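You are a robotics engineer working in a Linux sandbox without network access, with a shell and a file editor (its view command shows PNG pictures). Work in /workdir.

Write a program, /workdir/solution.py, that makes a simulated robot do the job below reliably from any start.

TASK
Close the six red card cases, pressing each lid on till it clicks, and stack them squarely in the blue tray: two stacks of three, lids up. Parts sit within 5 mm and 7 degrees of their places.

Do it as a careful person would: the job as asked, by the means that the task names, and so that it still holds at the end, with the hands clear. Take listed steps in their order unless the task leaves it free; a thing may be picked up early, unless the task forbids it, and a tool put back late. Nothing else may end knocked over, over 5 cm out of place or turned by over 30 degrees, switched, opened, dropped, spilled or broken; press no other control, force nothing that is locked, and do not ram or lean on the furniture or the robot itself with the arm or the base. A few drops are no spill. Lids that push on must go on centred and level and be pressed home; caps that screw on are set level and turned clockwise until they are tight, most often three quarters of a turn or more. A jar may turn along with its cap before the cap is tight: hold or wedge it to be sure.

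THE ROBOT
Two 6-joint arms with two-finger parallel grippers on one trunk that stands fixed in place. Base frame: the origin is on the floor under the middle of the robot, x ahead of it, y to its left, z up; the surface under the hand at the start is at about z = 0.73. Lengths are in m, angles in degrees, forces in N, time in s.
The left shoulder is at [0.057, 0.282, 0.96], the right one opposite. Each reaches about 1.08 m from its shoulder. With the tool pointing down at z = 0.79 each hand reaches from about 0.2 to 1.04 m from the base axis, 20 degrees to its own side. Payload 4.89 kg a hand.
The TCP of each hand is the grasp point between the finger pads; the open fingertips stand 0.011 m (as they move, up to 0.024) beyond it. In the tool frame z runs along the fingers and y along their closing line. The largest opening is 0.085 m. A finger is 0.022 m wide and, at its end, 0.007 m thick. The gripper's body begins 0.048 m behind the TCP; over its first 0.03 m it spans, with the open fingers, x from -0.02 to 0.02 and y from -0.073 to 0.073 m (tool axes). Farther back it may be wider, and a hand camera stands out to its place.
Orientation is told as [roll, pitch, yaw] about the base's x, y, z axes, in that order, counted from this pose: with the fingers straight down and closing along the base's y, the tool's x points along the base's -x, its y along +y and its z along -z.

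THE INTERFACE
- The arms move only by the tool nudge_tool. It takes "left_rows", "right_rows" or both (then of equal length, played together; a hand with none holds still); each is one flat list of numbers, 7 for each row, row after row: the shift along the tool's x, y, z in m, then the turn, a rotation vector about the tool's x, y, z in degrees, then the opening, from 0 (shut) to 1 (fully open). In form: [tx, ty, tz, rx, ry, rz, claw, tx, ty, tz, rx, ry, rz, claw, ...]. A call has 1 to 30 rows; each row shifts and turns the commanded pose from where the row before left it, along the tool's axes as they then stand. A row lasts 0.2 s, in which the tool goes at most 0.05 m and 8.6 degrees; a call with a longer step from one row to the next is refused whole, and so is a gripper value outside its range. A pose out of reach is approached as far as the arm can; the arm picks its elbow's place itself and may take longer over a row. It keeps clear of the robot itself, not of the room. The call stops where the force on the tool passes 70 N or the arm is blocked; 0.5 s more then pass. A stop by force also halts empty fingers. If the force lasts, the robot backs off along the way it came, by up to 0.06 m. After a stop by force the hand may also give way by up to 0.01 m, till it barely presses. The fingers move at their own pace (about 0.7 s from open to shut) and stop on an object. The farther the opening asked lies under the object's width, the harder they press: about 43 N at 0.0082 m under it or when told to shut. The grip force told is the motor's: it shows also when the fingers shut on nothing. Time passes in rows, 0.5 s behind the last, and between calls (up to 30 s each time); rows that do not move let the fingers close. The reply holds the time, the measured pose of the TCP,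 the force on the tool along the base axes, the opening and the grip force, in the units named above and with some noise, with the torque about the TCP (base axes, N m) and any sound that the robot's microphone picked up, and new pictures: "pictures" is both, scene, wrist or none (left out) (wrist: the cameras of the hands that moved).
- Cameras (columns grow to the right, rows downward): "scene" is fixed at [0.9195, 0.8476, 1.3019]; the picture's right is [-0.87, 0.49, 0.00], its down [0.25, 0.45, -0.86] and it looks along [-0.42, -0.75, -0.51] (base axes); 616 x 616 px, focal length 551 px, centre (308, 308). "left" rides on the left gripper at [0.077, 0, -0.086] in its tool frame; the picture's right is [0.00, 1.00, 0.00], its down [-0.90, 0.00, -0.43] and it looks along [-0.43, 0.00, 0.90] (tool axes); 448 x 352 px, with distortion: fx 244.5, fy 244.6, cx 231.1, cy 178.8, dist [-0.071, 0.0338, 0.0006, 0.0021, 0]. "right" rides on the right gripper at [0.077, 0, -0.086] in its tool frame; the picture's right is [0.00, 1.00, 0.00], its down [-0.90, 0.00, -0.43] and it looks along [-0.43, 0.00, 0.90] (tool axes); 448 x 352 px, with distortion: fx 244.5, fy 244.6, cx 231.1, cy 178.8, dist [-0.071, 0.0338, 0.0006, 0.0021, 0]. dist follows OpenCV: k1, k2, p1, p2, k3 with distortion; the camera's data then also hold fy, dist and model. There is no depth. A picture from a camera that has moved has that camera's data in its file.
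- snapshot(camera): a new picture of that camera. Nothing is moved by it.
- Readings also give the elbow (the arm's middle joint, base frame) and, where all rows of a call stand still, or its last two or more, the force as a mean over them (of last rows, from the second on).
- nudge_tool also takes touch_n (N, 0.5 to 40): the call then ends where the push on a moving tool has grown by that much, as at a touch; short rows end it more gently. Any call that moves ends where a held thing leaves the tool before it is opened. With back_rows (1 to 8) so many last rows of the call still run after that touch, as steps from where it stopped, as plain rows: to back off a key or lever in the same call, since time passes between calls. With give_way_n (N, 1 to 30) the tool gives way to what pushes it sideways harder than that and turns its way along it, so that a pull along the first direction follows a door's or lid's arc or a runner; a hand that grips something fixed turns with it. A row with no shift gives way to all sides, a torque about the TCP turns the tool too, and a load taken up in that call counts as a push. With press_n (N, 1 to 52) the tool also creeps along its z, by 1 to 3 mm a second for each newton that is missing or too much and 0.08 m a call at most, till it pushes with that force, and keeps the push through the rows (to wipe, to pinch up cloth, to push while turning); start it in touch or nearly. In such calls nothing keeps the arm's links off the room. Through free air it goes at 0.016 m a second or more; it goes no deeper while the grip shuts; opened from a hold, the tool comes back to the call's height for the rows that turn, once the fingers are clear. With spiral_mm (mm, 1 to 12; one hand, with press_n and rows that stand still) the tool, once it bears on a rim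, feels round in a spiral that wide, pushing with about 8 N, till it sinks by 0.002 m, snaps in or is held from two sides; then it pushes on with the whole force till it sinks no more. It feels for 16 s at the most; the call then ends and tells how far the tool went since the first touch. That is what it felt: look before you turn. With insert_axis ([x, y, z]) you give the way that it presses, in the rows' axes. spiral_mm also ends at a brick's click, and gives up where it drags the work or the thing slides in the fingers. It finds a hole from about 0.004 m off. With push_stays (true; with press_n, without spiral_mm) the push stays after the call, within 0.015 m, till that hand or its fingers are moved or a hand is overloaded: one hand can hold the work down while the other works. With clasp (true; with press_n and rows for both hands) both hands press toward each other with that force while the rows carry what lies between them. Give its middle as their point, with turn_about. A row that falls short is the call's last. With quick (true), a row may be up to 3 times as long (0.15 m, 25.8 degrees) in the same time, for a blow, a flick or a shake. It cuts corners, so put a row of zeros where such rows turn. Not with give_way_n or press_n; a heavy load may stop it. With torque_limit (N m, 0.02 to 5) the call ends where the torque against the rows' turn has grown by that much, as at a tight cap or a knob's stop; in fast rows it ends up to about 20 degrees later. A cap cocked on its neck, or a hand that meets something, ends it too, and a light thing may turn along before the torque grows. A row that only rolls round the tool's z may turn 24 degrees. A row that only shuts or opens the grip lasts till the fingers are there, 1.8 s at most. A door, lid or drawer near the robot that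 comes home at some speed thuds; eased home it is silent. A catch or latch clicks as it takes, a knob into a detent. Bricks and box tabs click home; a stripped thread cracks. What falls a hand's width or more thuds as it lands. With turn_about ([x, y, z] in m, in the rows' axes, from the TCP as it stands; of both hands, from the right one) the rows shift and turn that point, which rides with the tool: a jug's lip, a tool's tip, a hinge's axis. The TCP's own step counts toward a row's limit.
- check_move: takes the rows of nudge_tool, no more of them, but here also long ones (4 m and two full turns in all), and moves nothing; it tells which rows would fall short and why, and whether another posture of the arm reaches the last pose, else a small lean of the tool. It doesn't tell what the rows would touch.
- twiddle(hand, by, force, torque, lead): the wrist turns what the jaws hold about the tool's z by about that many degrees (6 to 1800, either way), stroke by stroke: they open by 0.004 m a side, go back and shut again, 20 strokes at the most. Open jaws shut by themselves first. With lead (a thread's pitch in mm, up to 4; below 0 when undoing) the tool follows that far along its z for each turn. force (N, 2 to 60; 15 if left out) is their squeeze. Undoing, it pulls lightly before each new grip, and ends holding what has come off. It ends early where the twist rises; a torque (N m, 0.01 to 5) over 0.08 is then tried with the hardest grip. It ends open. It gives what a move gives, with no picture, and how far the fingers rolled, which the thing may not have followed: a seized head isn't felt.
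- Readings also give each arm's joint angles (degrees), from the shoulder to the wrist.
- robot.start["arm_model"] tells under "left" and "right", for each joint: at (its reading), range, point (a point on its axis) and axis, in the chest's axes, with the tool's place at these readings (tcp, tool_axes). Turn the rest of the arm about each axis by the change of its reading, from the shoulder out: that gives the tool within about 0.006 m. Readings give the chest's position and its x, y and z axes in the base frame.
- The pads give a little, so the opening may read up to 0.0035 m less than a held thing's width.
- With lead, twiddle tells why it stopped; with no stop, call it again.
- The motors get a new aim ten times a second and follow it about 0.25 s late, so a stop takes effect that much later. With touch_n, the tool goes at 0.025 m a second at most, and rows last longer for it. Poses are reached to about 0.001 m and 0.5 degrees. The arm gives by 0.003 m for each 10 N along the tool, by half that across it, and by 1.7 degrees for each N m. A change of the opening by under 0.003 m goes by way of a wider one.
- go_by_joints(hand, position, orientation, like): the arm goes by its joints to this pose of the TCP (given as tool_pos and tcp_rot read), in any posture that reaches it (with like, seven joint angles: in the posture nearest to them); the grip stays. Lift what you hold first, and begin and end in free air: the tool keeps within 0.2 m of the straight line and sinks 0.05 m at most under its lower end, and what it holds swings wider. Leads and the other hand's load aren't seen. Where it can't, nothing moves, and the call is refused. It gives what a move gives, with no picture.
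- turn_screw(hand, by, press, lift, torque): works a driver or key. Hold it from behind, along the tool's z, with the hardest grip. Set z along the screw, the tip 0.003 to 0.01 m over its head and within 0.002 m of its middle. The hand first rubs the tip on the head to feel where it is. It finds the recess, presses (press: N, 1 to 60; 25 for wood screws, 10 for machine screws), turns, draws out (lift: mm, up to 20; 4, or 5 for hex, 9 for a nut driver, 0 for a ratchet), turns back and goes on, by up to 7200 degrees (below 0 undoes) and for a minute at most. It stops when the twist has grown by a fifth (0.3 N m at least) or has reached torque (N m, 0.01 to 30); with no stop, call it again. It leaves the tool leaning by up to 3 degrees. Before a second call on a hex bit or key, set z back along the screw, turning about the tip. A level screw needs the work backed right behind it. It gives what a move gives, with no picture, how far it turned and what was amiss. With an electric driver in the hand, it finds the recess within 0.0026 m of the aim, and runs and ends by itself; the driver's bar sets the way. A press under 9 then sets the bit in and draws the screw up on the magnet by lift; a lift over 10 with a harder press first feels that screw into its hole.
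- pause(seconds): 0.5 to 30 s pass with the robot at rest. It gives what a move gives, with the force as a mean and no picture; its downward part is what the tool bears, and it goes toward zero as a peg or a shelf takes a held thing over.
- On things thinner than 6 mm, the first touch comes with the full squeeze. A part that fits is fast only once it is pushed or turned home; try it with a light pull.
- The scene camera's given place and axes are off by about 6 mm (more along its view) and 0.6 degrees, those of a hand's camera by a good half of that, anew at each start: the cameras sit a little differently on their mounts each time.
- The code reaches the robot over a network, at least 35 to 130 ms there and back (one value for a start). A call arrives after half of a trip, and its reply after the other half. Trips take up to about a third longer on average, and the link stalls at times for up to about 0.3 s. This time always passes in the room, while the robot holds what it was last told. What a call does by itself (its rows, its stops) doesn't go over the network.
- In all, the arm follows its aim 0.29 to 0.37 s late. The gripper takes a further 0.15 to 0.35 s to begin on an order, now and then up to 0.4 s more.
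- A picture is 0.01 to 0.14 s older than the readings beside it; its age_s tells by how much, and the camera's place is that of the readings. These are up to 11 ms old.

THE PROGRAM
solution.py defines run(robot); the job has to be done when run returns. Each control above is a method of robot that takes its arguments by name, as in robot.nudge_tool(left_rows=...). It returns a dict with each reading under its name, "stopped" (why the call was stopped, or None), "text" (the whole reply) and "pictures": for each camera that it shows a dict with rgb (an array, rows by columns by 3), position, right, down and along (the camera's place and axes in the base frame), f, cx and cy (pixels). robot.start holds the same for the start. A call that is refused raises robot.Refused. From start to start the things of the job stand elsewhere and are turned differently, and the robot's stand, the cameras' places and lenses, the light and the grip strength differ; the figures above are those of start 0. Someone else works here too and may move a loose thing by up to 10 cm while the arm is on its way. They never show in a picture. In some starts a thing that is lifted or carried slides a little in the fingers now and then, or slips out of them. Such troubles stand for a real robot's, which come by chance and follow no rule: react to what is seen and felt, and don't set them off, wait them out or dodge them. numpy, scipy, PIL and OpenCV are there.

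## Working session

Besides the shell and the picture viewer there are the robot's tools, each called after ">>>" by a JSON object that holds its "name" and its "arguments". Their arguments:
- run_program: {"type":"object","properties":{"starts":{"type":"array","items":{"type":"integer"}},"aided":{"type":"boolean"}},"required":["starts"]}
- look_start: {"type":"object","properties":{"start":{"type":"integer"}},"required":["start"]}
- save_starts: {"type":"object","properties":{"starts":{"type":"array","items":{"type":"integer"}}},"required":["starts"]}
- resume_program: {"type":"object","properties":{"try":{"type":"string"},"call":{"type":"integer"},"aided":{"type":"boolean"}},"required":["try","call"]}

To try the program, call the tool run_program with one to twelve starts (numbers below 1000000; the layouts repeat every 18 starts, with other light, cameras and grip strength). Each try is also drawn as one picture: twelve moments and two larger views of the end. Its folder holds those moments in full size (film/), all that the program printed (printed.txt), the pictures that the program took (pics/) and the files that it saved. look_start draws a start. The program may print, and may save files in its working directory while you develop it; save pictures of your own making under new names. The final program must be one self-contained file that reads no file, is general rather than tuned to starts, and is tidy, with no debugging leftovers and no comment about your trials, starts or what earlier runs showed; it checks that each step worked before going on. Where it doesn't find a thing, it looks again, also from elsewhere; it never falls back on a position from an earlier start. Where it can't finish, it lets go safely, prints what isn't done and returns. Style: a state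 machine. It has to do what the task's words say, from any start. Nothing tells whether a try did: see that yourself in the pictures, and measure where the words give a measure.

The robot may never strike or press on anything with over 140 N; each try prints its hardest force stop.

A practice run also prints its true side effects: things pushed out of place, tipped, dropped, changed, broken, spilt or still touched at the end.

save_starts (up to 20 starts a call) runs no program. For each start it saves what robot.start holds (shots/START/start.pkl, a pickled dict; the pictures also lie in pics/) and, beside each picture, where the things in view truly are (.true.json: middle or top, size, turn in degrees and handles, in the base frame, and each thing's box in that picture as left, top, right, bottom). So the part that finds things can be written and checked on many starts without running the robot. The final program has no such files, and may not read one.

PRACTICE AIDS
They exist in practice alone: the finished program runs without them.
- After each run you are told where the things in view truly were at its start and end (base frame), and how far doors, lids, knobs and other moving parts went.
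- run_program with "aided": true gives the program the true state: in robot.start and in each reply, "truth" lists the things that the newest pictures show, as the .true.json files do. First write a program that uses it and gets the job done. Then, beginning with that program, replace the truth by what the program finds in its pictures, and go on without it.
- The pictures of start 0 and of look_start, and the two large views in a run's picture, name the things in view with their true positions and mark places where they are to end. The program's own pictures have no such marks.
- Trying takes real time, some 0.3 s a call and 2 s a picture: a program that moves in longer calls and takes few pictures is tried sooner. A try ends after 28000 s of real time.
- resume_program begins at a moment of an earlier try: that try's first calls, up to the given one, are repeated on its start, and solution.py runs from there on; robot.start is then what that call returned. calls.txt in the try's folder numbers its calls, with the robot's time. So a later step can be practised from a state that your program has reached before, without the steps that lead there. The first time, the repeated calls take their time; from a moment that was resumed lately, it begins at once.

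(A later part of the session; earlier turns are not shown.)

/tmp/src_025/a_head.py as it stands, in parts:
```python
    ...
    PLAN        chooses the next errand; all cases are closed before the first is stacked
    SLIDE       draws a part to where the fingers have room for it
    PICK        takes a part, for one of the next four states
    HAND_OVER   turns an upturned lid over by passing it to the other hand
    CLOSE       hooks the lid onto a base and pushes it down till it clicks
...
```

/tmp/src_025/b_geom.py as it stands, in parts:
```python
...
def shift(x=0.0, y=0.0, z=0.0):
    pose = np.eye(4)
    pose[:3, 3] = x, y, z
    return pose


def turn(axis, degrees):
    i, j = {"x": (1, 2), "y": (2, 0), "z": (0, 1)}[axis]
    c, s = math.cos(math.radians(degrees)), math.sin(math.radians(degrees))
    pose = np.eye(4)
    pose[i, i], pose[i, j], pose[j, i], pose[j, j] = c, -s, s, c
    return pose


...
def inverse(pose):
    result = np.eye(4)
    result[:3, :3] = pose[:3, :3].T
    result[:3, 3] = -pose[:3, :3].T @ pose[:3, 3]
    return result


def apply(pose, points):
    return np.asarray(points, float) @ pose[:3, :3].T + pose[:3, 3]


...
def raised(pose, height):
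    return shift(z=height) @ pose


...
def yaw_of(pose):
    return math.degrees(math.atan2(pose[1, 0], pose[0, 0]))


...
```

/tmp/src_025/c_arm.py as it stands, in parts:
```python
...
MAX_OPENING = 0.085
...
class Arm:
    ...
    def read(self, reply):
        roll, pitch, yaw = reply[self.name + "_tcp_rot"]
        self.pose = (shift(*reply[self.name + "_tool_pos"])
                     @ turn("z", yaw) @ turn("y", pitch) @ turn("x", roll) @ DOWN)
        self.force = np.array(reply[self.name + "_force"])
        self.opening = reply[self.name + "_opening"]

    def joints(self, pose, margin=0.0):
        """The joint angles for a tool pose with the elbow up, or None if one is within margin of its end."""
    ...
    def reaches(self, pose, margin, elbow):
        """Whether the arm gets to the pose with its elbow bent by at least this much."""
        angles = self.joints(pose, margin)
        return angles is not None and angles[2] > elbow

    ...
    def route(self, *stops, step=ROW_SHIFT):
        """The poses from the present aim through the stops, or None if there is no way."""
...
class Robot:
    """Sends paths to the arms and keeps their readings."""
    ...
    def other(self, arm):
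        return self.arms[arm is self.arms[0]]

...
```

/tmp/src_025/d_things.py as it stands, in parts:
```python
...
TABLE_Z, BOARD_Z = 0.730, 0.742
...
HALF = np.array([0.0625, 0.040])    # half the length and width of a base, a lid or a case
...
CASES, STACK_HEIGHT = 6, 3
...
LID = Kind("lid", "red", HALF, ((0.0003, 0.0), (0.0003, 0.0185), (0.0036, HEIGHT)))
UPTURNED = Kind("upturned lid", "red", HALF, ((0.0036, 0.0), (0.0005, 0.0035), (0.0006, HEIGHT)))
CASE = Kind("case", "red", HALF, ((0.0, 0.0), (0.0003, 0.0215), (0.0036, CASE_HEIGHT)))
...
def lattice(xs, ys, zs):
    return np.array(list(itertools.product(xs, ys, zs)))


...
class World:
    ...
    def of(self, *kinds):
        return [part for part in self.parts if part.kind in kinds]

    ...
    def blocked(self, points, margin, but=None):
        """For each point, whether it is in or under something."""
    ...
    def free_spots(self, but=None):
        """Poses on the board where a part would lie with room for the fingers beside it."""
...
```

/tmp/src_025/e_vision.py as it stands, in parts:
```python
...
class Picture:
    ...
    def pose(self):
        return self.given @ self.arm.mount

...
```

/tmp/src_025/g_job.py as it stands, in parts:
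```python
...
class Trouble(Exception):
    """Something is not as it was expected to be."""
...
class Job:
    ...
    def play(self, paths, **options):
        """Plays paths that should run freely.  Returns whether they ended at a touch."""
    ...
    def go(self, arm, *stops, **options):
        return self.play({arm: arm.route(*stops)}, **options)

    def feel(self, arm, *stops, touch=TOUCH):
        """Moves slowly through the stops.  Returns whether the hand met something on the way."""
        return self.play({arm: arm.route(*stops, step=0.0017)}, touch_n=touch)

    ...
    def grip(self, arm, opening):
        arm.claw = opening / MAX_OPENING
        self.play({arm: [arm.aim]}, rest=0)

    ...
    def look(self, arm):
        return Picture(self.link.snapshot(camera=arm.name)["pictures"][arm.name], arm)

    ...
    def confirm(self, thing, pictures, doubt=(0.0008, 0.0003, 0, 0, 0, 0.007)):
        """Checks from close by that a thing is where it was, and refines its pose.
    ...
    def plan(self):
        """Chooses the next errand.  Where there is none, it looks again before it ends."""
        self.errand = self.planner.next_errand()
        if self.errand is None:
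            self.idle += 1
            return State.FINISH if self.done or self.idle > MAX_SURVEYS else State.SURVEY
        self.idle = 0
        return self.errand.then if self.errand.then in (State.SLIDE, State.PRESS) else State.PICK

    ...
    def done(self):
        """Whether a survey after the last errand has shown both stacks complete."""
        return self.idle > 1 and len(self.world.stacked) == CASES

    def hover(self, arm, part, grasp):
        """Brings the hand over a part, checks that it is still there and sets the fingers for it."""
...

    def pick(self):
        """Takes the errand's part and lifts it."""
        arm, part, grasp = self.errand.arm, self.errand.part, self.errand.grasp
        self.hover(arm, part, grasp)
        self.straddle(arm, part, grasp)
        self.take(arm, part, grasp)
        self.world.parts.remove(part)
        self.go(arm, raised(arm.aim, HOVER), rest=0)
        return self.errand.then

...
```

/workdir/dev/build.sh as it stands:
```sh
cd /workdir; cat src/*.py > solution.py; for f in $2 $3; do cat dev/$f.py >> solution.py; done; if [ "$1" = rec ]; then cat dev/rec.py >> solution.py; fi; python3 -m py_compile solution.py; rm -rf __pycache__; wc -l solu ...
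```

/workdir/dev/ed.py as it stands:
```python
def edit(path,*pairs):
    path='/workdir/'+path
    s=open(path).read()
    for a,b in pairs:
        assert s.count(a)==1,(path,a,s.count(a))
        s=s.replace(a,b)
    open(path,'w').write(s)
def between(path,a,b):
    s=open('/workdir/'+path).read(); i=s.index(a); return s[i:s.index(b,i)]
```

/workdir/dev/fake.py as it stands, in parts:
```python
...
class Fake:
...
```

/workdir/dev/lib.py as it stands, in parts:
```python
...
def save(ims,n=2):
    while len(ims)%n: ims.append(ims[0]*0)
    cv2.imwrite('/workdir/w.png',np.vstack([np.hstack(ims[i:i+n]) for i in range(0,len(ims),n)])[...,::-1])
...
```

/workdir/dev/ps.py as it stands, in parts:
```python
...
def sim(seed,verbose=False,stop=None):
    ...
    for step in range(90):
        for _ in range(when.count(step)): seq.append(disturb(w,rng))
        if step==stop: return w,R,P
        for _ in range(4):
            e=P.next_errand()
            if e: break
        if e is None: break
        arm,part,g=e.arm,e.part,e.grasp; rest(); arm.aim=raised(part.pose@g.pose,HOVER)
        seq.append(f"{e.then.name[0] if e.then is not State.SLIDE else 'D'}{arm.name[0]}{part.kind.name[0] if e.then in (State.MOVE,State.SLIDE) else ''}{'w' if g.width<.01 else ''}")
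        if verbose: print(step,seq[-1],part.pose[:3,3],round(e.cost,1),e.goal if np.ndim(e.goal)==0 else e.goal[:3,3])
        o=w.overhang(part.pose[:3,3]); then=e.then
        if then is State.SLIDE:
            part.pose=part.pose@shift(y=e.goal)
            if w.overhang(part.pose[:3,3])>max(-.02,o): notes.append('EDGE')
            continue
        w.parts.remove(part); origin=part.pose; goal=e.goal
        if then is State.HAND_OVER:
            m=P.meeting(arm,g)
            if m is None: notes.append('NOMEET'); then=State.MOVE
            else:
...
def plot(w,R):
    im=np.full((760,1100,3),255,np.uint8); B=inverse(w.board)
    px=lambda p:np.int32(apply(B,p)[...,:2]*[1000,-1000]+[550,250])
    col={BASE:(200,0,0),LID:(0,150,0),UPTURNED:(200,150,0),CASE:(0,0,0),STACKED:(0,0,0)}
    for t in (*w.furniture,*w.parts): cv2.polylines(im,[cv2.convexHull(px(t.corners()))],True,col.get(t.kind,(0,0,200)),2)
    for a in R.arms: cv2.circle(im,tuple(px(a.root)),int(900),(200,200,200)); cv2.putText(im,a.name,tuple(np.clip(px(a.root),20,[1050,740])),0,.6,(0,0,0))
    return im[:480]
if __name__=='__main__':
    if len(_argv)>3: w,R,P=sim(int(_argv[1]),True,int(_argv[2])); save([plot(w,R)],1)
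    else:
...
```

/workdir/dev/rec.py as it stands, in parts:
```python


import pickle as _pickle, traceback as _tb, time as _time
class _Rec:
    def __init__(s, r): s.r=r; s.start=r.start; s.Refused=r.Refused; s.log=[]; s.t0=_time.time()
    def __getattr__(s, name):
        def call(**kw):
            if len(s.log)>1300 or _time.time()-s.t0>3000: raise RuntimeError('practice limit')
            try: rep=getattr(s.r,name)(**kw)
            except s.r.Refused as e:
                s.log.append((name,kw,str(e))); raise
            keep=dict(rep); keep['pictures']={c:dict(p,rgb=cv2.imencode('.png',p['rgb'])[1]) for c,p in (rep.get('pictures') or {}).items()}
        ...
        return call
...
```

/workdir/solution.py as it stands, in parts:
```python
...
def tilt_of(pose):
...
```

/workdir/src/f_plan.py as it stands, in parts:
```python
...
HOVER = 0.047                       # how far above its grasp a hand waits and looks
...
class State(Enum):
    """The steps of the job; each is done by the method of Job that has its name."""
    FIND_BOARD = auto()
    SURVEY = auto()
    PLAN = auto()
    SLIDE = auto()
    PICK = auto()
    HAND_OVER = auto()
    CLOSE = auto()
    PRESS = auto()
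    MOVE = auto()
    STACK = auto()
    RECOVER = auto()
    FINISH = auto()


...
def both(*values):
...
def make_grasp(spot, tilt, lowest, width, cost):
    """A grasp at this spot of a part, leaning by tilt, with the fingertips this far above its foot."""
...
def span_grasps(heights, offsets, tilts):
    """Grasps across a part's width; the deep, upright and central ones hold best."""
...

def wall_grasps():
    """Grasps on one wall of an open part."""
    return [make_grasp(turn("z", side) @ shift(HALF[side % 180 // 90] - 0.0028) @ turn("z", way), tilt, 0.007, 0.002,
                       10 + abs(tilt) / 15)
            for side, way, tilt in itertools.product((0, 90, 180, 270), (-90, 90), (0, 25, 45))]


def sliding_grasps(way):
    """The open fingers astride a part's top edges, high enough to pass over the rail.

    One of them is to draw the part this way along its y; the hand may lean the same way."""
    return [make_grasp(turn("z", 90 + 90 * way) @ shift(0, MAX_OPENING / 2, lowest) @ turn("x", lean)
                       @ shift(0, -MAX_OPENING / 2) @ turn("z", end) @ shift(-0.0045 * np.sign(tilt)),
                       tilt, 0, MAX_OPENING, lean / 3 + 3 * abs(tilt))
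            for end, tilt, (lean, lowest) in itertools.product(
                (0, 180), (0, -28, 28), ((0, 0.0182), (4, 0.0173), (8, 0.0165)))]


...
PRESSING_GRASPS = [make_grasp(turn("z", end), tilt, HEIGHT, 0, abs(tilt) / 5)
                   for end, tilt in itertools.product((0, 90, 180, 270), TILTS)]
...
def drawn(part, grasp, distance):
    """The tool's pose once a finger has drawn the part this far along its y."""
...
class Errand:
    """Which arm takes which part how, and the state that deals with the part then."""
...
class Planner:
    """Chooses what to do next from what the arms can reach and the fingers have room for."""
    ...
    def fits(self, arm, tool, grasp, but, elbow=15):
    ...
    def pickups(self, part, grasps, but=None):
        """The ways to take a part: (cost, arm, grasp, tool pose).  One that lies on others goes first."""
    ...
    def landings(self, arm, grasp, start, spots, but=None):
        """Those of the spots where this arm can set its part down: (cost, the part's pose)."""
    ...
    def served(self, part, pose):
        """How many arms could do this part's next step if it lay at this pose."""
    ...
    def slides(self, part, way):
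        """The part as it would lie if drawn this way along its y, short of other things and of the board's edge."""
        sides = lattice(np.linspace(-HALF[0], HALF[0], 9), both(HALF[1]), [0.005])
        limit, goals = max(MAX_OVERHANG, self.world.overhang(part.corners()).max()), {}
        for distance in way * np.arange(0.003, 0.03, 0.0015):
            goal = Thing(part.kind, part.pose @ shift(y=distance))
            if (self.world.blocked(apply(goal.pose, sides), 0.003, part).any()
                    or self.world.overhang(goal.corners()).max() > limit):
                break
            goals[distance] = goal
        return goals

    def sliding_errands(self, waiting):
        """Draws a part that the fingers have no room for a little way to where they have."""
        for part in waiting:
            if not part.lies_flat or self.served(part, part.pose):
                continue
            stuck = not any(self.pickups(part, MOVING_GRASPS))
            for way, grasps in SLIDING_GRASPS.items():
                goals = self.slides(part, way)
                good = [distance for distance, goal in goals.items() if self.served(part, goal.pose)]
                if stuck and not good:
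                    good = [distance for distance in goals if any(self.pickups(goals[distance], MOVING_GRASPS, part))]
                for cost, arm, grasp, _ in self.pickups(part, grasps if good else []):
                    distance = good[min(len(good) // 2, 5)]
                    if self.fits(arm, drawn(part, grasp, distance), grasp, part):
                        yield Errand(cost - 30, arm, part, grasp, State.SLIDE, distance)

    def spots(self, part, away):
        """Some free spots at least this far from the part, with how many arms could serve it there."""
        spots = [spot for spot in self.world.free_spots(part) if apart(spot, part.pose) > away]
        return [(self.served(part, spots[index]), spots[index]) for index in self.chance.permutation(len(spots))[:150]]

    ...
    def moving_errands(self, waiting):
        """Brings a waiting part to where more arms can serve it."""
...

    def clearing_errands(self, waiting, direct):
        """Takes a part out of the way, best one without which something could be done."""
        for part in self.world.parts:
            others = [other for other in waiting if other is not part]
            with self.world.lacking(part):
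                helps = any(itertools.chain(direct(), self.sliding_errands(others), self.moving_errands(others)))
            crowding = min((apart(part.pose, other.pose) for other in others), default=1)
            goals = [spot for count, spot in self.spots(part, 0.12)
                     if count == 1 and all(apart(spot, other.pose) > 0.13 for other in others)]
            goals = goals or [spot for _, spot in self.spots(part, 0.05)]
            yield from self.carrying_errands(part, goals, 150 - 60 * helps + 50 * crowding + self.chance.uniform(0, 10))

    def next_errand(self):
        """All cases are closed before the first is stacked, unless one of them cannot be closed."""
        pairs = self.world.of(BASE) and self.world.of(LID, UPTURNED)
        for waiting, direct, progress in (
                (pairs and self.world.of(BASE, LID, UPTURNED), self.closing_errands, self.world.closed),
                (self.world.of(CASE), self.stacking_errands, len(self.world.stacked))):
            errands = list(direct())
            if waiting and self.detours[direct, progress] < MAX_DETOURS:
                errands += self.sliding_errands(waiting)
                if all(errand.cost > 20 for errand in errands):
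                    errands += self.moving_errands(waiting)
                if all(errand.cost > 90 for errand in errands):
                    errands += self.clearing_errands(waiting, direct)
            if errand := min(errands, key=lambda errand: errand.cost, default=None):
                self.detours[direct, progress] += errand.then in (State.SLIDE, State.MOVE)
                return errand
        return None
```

View /workdir/w.png

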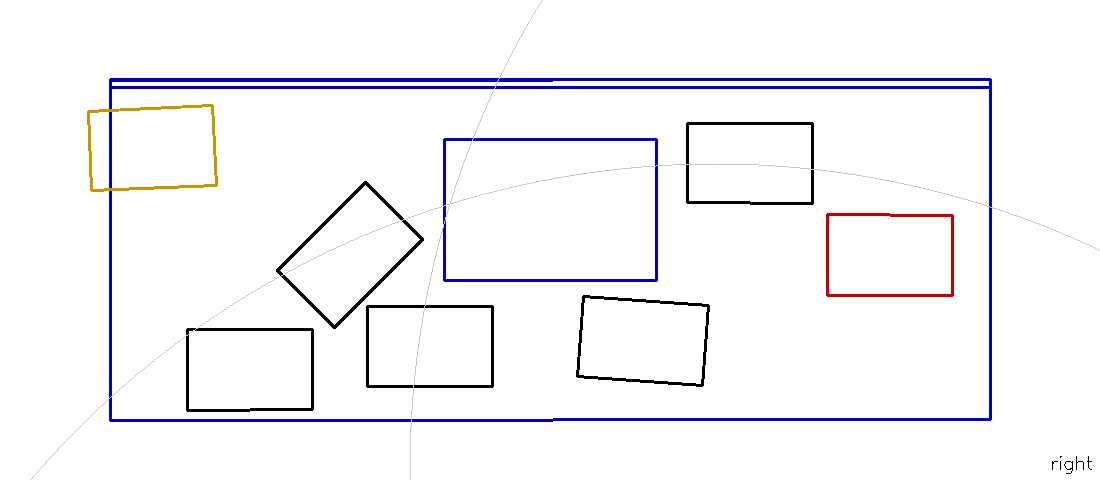

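```bash
cd /workdir && export OMP_NUM_THREADS=1; cat > /tmp/r1.py <<'EOF'
import sys; sys.argv=['x']
exec(open('/workdir/dev/ps.py').read().split("if __name__=='__main__':\n    if len(_argv)")[0])
w,R,P=sim(1001,False,10)
u=w.of(UPTURNED)[0]; print(u.pose[:3,3],yaw_of(u.pose)); arm=R.arms[0]
for tilt in (25,45,52,58,65):
    for side,way in itertools.product((0,90,180,270),(-90,90)):
        g=make_grasp(turn("z", side) @ shift(HALF[side % 180 // 90] - 0.0028) @ turn("z", way), tilt, 0.007, 0.002,1)
        t=u.pose@g.pose; j=arm.joints(t)
        if j is not None: print('wall',tilt,side,way,np.round(j),P.fits(arm,t,g,u))
    for g in span_grasps((0.0055,0.0125),(-0.038,0.038,0.048,-0.048),[tilt]):
        t=u.pose@g.pose; j=arm.joints(t)
        if j is not None: print('span',tilt,np.round(g.pose[:3,3],3),np.round(j),P.fits(arm,t,g,u))
EOF
timeout 500 python /tmp/r1.py; cat /tmp/p3.txt | cut -c1-200
```

```text
[1.105 0.171 0.742] -132.592466544021
wall 45 0 -90 [  3.  89.  14. 140.  63. 149.] False
wall 52 0 -90 [  2.  88.  20. 152.  59. 152.] True
15 15 OK 23 cpu 57 Dlb Dlb Dlu Drb Cl Hl Hr Cr [b] [b] Mrb [b] Cl Mlb Mlc Drl Cr Sl Sl Sl Sl Sl Sr []
16 16 OK 21 cpu 36 Drb Dlu Hr Drb Cl Cr [b] Cr Mlu Hl [l] Mrb Cr Mlbw Cl Sl Sr Sr Sl Sl Sr []
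```

```bash
cd /workdir && cat > /tmp/t4.py <<'EOF'
exec(open('/workdir/dev/ed.py').read())
edit('src/f_plan.py',
('''    """Grasps on one wall of an open part."""
''','''    """Grasps on one wall of an open part; the one that leans most is for what is out of reach otherwise."""
'''),
('''                       10 + abs(tilt) / 15)
            for side, way, tilt in itertools.product((0, 90, 180, 270), (-90, 90), (0, 25, 45))]
''','''                       10 + tilt / 15 + 5 * (tilt > 45))
            for side, way, tilt in itertools.product((0, 90, 180, 270), (-90, 90), (0, 25, 45, 53))]
'''))
EOF
python /tmp/t4.py && cat > dev/lean.py <<'EOF'

WALL_GRASPS = [g for g in WALL_GRASPS if abs(tilt_of(g.pose) - 45) > 1]
EOF
sh dev/build.sh rec lean; tail -n 25 solution.py | head -8
```

```text
1912 solution.py


def run(robot):
    Job(robot).run()

WALL_GRASPS = [g for g in WALL_GRASPS if abs(tilt_of(g.pose) - 45) > 1]
```

>>> {"name": "run_program", "arguments": {"starts": [10018,206,209], "aided": true}}

```text
start 10018: the program ran to its end; ended at 674 s after 371 calls; force stops 0; side effects: none; picture: runs/026_start10018/film.png
truly, at the start (base frame, m): red case base middle [0.625, 0.243, 0.753], turned 99.0 degrees; red case base middle [0.753, 0.367, 0.753], turned 87.0 degrees; red case base middle [0.866, 0.205, 0.753], turned -92.0 degrees; red case base middle [0.64, -0.357, 0.753], turned -93.0 degrees; red case base middle [0.734, -0.2, 0.753], turned 117.0 degrees; red case base middle [0.866, -0.355, 0.753], turned -88.0 degrees; red case lid middle [0.618, 0.407, 0.753], turned -75.0 degrees; red case lid middle [0.753, 0.208, 0.753], turned 92.0 degrees; red case lid middle [0.867, 0.365, 0.753], turned -88.0 degrees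; red case lid middle [0.594, -0.178, 0.753], turned 91.0 degrees; red case lid middle [0.753, -0.357, 0.753], turned -93.0 degrees; red case lid middle [0.868, -0.195, 0.753], turned 88.0 degrees; closing kit board middle [0.758, 0.005, 0.748], turned -90.0 degrees; stacking tray middle [0.798, 0.005, 0.749], turned -90.0 degrees
truly, at the end (base frame, m): red case base middle [0.798, 0.063, 0.759], turned 0.0 degrees; red case base middle [0.798, 0.063, 0.809], turned 0.0 degrees; red case base middle [0.797, 0.063, 0.784], turned 180.0 degrees; red case base middle [0.799, -0.052, 0.784], turned 0.0 degrees; red case base middle [0.8, -0.052, 0.809], turned 0.0 degrees; red case lid middle [0.798, 0.063, 0.812], turned 180.0 degrees; red case lid middle [0.798, 0.063, 0.762], turned 0.0 degrees; red case lid middle [0.799, -0.052, 0.762], turned 180.0 degrees; red case lid middle [0.799, -0.052, 0.787], turned 180.0 degrees; red case lid middle [0.797, 0.063, 0.787], turned 180.0 degrees; red case lid middle [0.8, -0.052, 0.812], turned -180.0 degrees; reject base with a missing corner middle [0.47, 0.71, 0.861], turned 98.0 degrees; ribbed case lid middle [0.32, 0.74, 0.864], turned -7.0 degrees; card case middle [0.32, 0.74, 0.861], turned -7.0 degrees
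Done: six closed cases stand in the tray, in two stacks of three.

start 206: the program ran to its end; ended at 1369 s after 651 calls; force stops 0; side effects: none; picture: runs/026_start206/film.png
truly, at the start (base frame, m): red case base middle [0.749, 0.22, 0.753], turned 23.0 degrees; red case base middle [1.004, 0.293, 0.753], turned 42.0 degrees; red case base middle [0.969, 0.098, 0.753], turned -137.0 degrees; red case base middle [0.342, -0.189, 0.752], turned -150.0 degrees; red case base middle [0.59, -0.097, 0.753], turned 124.0 degrees; red case base middle [0.573, -0.298, 0.753], turned -133.0 degrees; red case lid middle [0.951, 0.431, 0.75], turned -163.0 degrees; red case lid middle [0.892, 0.18, 0.753], turned 47.0 degrees; red case lid middle [1.083, 0.211, 0.753], turned -133.0 degrees; red case lid middle [0.552, 0.052, 0.753], turned -141.0 degrees; red case lid middle [0.492, -0.219, 0.753], turned -138.0 degrees; red case lid middle [0.688, -0.186, 0.753], turned 43.0 degrees; stacking tray middle [0.78, 0.005, 0.749], turned -135.0 degrees; closing kit board middle [0.752, 0.033, 0.748], turned -135.0 degrees
truly, at the end (base frame, m): red case base middle [0.739, -0.036, 0.784], turned 135.0 degrees; red case base middle [0.822, 0.045, 0.784], turned 135.0 degrees; red case base middle [0.506, -0.205, 0.753], turned 45.0 degrees; red case base middle [0.82, 0.045, 0.759], turned -45.0 degrees; red case base middle [0.821, 0.046, 0.809], turned -45.0 degrees; red case lid middle [0.739, -0.036, 0.787], turned -45.0 degrees; red case lid middle [0.82, 0.045, 0.762], turned 135.0 degrees; red case lid middle [1.083, 0.211, 0.753], turned -133.0 degrees; red case lid middle [0.74, -0.036, 0.762], turned -45.0 degrees; red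 case lid middle [0.821, 0.046, 0.812], turned -45.0 degrees; red case lid middle [0.822, 0.045, 0.787], turned 135.0 degrees; blue t-shirt middle [0.786, -0.564, 0.774]
CLOSE: the lid is no longer held as it was taken
Not done: 1 cases are not stacked, and 1 of them are not closed.

start 209: the program ran to its end; ended at 1170 s after 568 calls; force stops 0; side effects: none; picture: runs/026_start209/film.png
truly, at the start (base frame, m): red case base middle [0.769, 0.179, 0.753], turned 128.0 degrees; red case base middle [1.004, 0.222, 0.753], turned 42.0 degrees; red case base middle [0.969, 0.027, 0.753], turned -137.0 degrees; red case base middle [0.412, -0.21, 0.753], turned -138.0 degrees; red case base middle [0.627, -0.196, 0.753], turned -142.0 degrees; red case base middle [0.573, -0.369, 0.753], turned -133.0 degrees; red case lid middle [0.948, 0.356, 0.752], turned 58.0 degrees; red case lid middle [0.892, 0.109, 0.753], turned 47.0 degrees; red case lid middle [1.083, 0.14, 0.753], turned -133.0 degrees; red case lid middle [0.524, -0.097, 0.753], turned -133.0 degrees; red case lid middle [0.492, -0.29, 0.753], turned -138.0 degrees; red case lid middle [0.668, 0.056, 0.753], turned 147.0 degrees; stacking tray middle [0.78, -0.066, 0.749], turned -135.0 degrees; closing kit board middle [0.752, -0.038, 0.748], turned -135.0 degrees
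truly, at the end (base frame, m): red case base middle [0.821, -0.025, 0.759], turned 135.0 degrees; red case base middle [0.821, -0.025, 0.784], turned 135.0 degrees; red case base middle [0.672, 0.017, 0.753], turned -135.0 degrees; red case base middle [0.74, -0.108, 0.809], turned -44.0 degrees; red case base middle [0.737, -0.106, 0.759], turned -45.0 degrees; red case base middle [0.737, -0.107, 0.784], turned -45.0 degrees; red case lid middle [0.737, -0.106, 0.762], turned 135.0 degrees; red case lid middle [0.821, -0.025, 0.787], turned 135.0 degrees; red case lid middle [1.083, 0.14, 0.753], turned -133.0 degrees; red case lid middle [0.737, -0.107, 0.787], turned -45.0 degrees; red case lid middle [0.74, -0.108, 0.812], turned -44.0 degrees; red case lid middle [0.821, -0.025, 0.762], turned 135.0 degrees
Not done: 1 cases are not stacked, and 1 of them are not closed.
```

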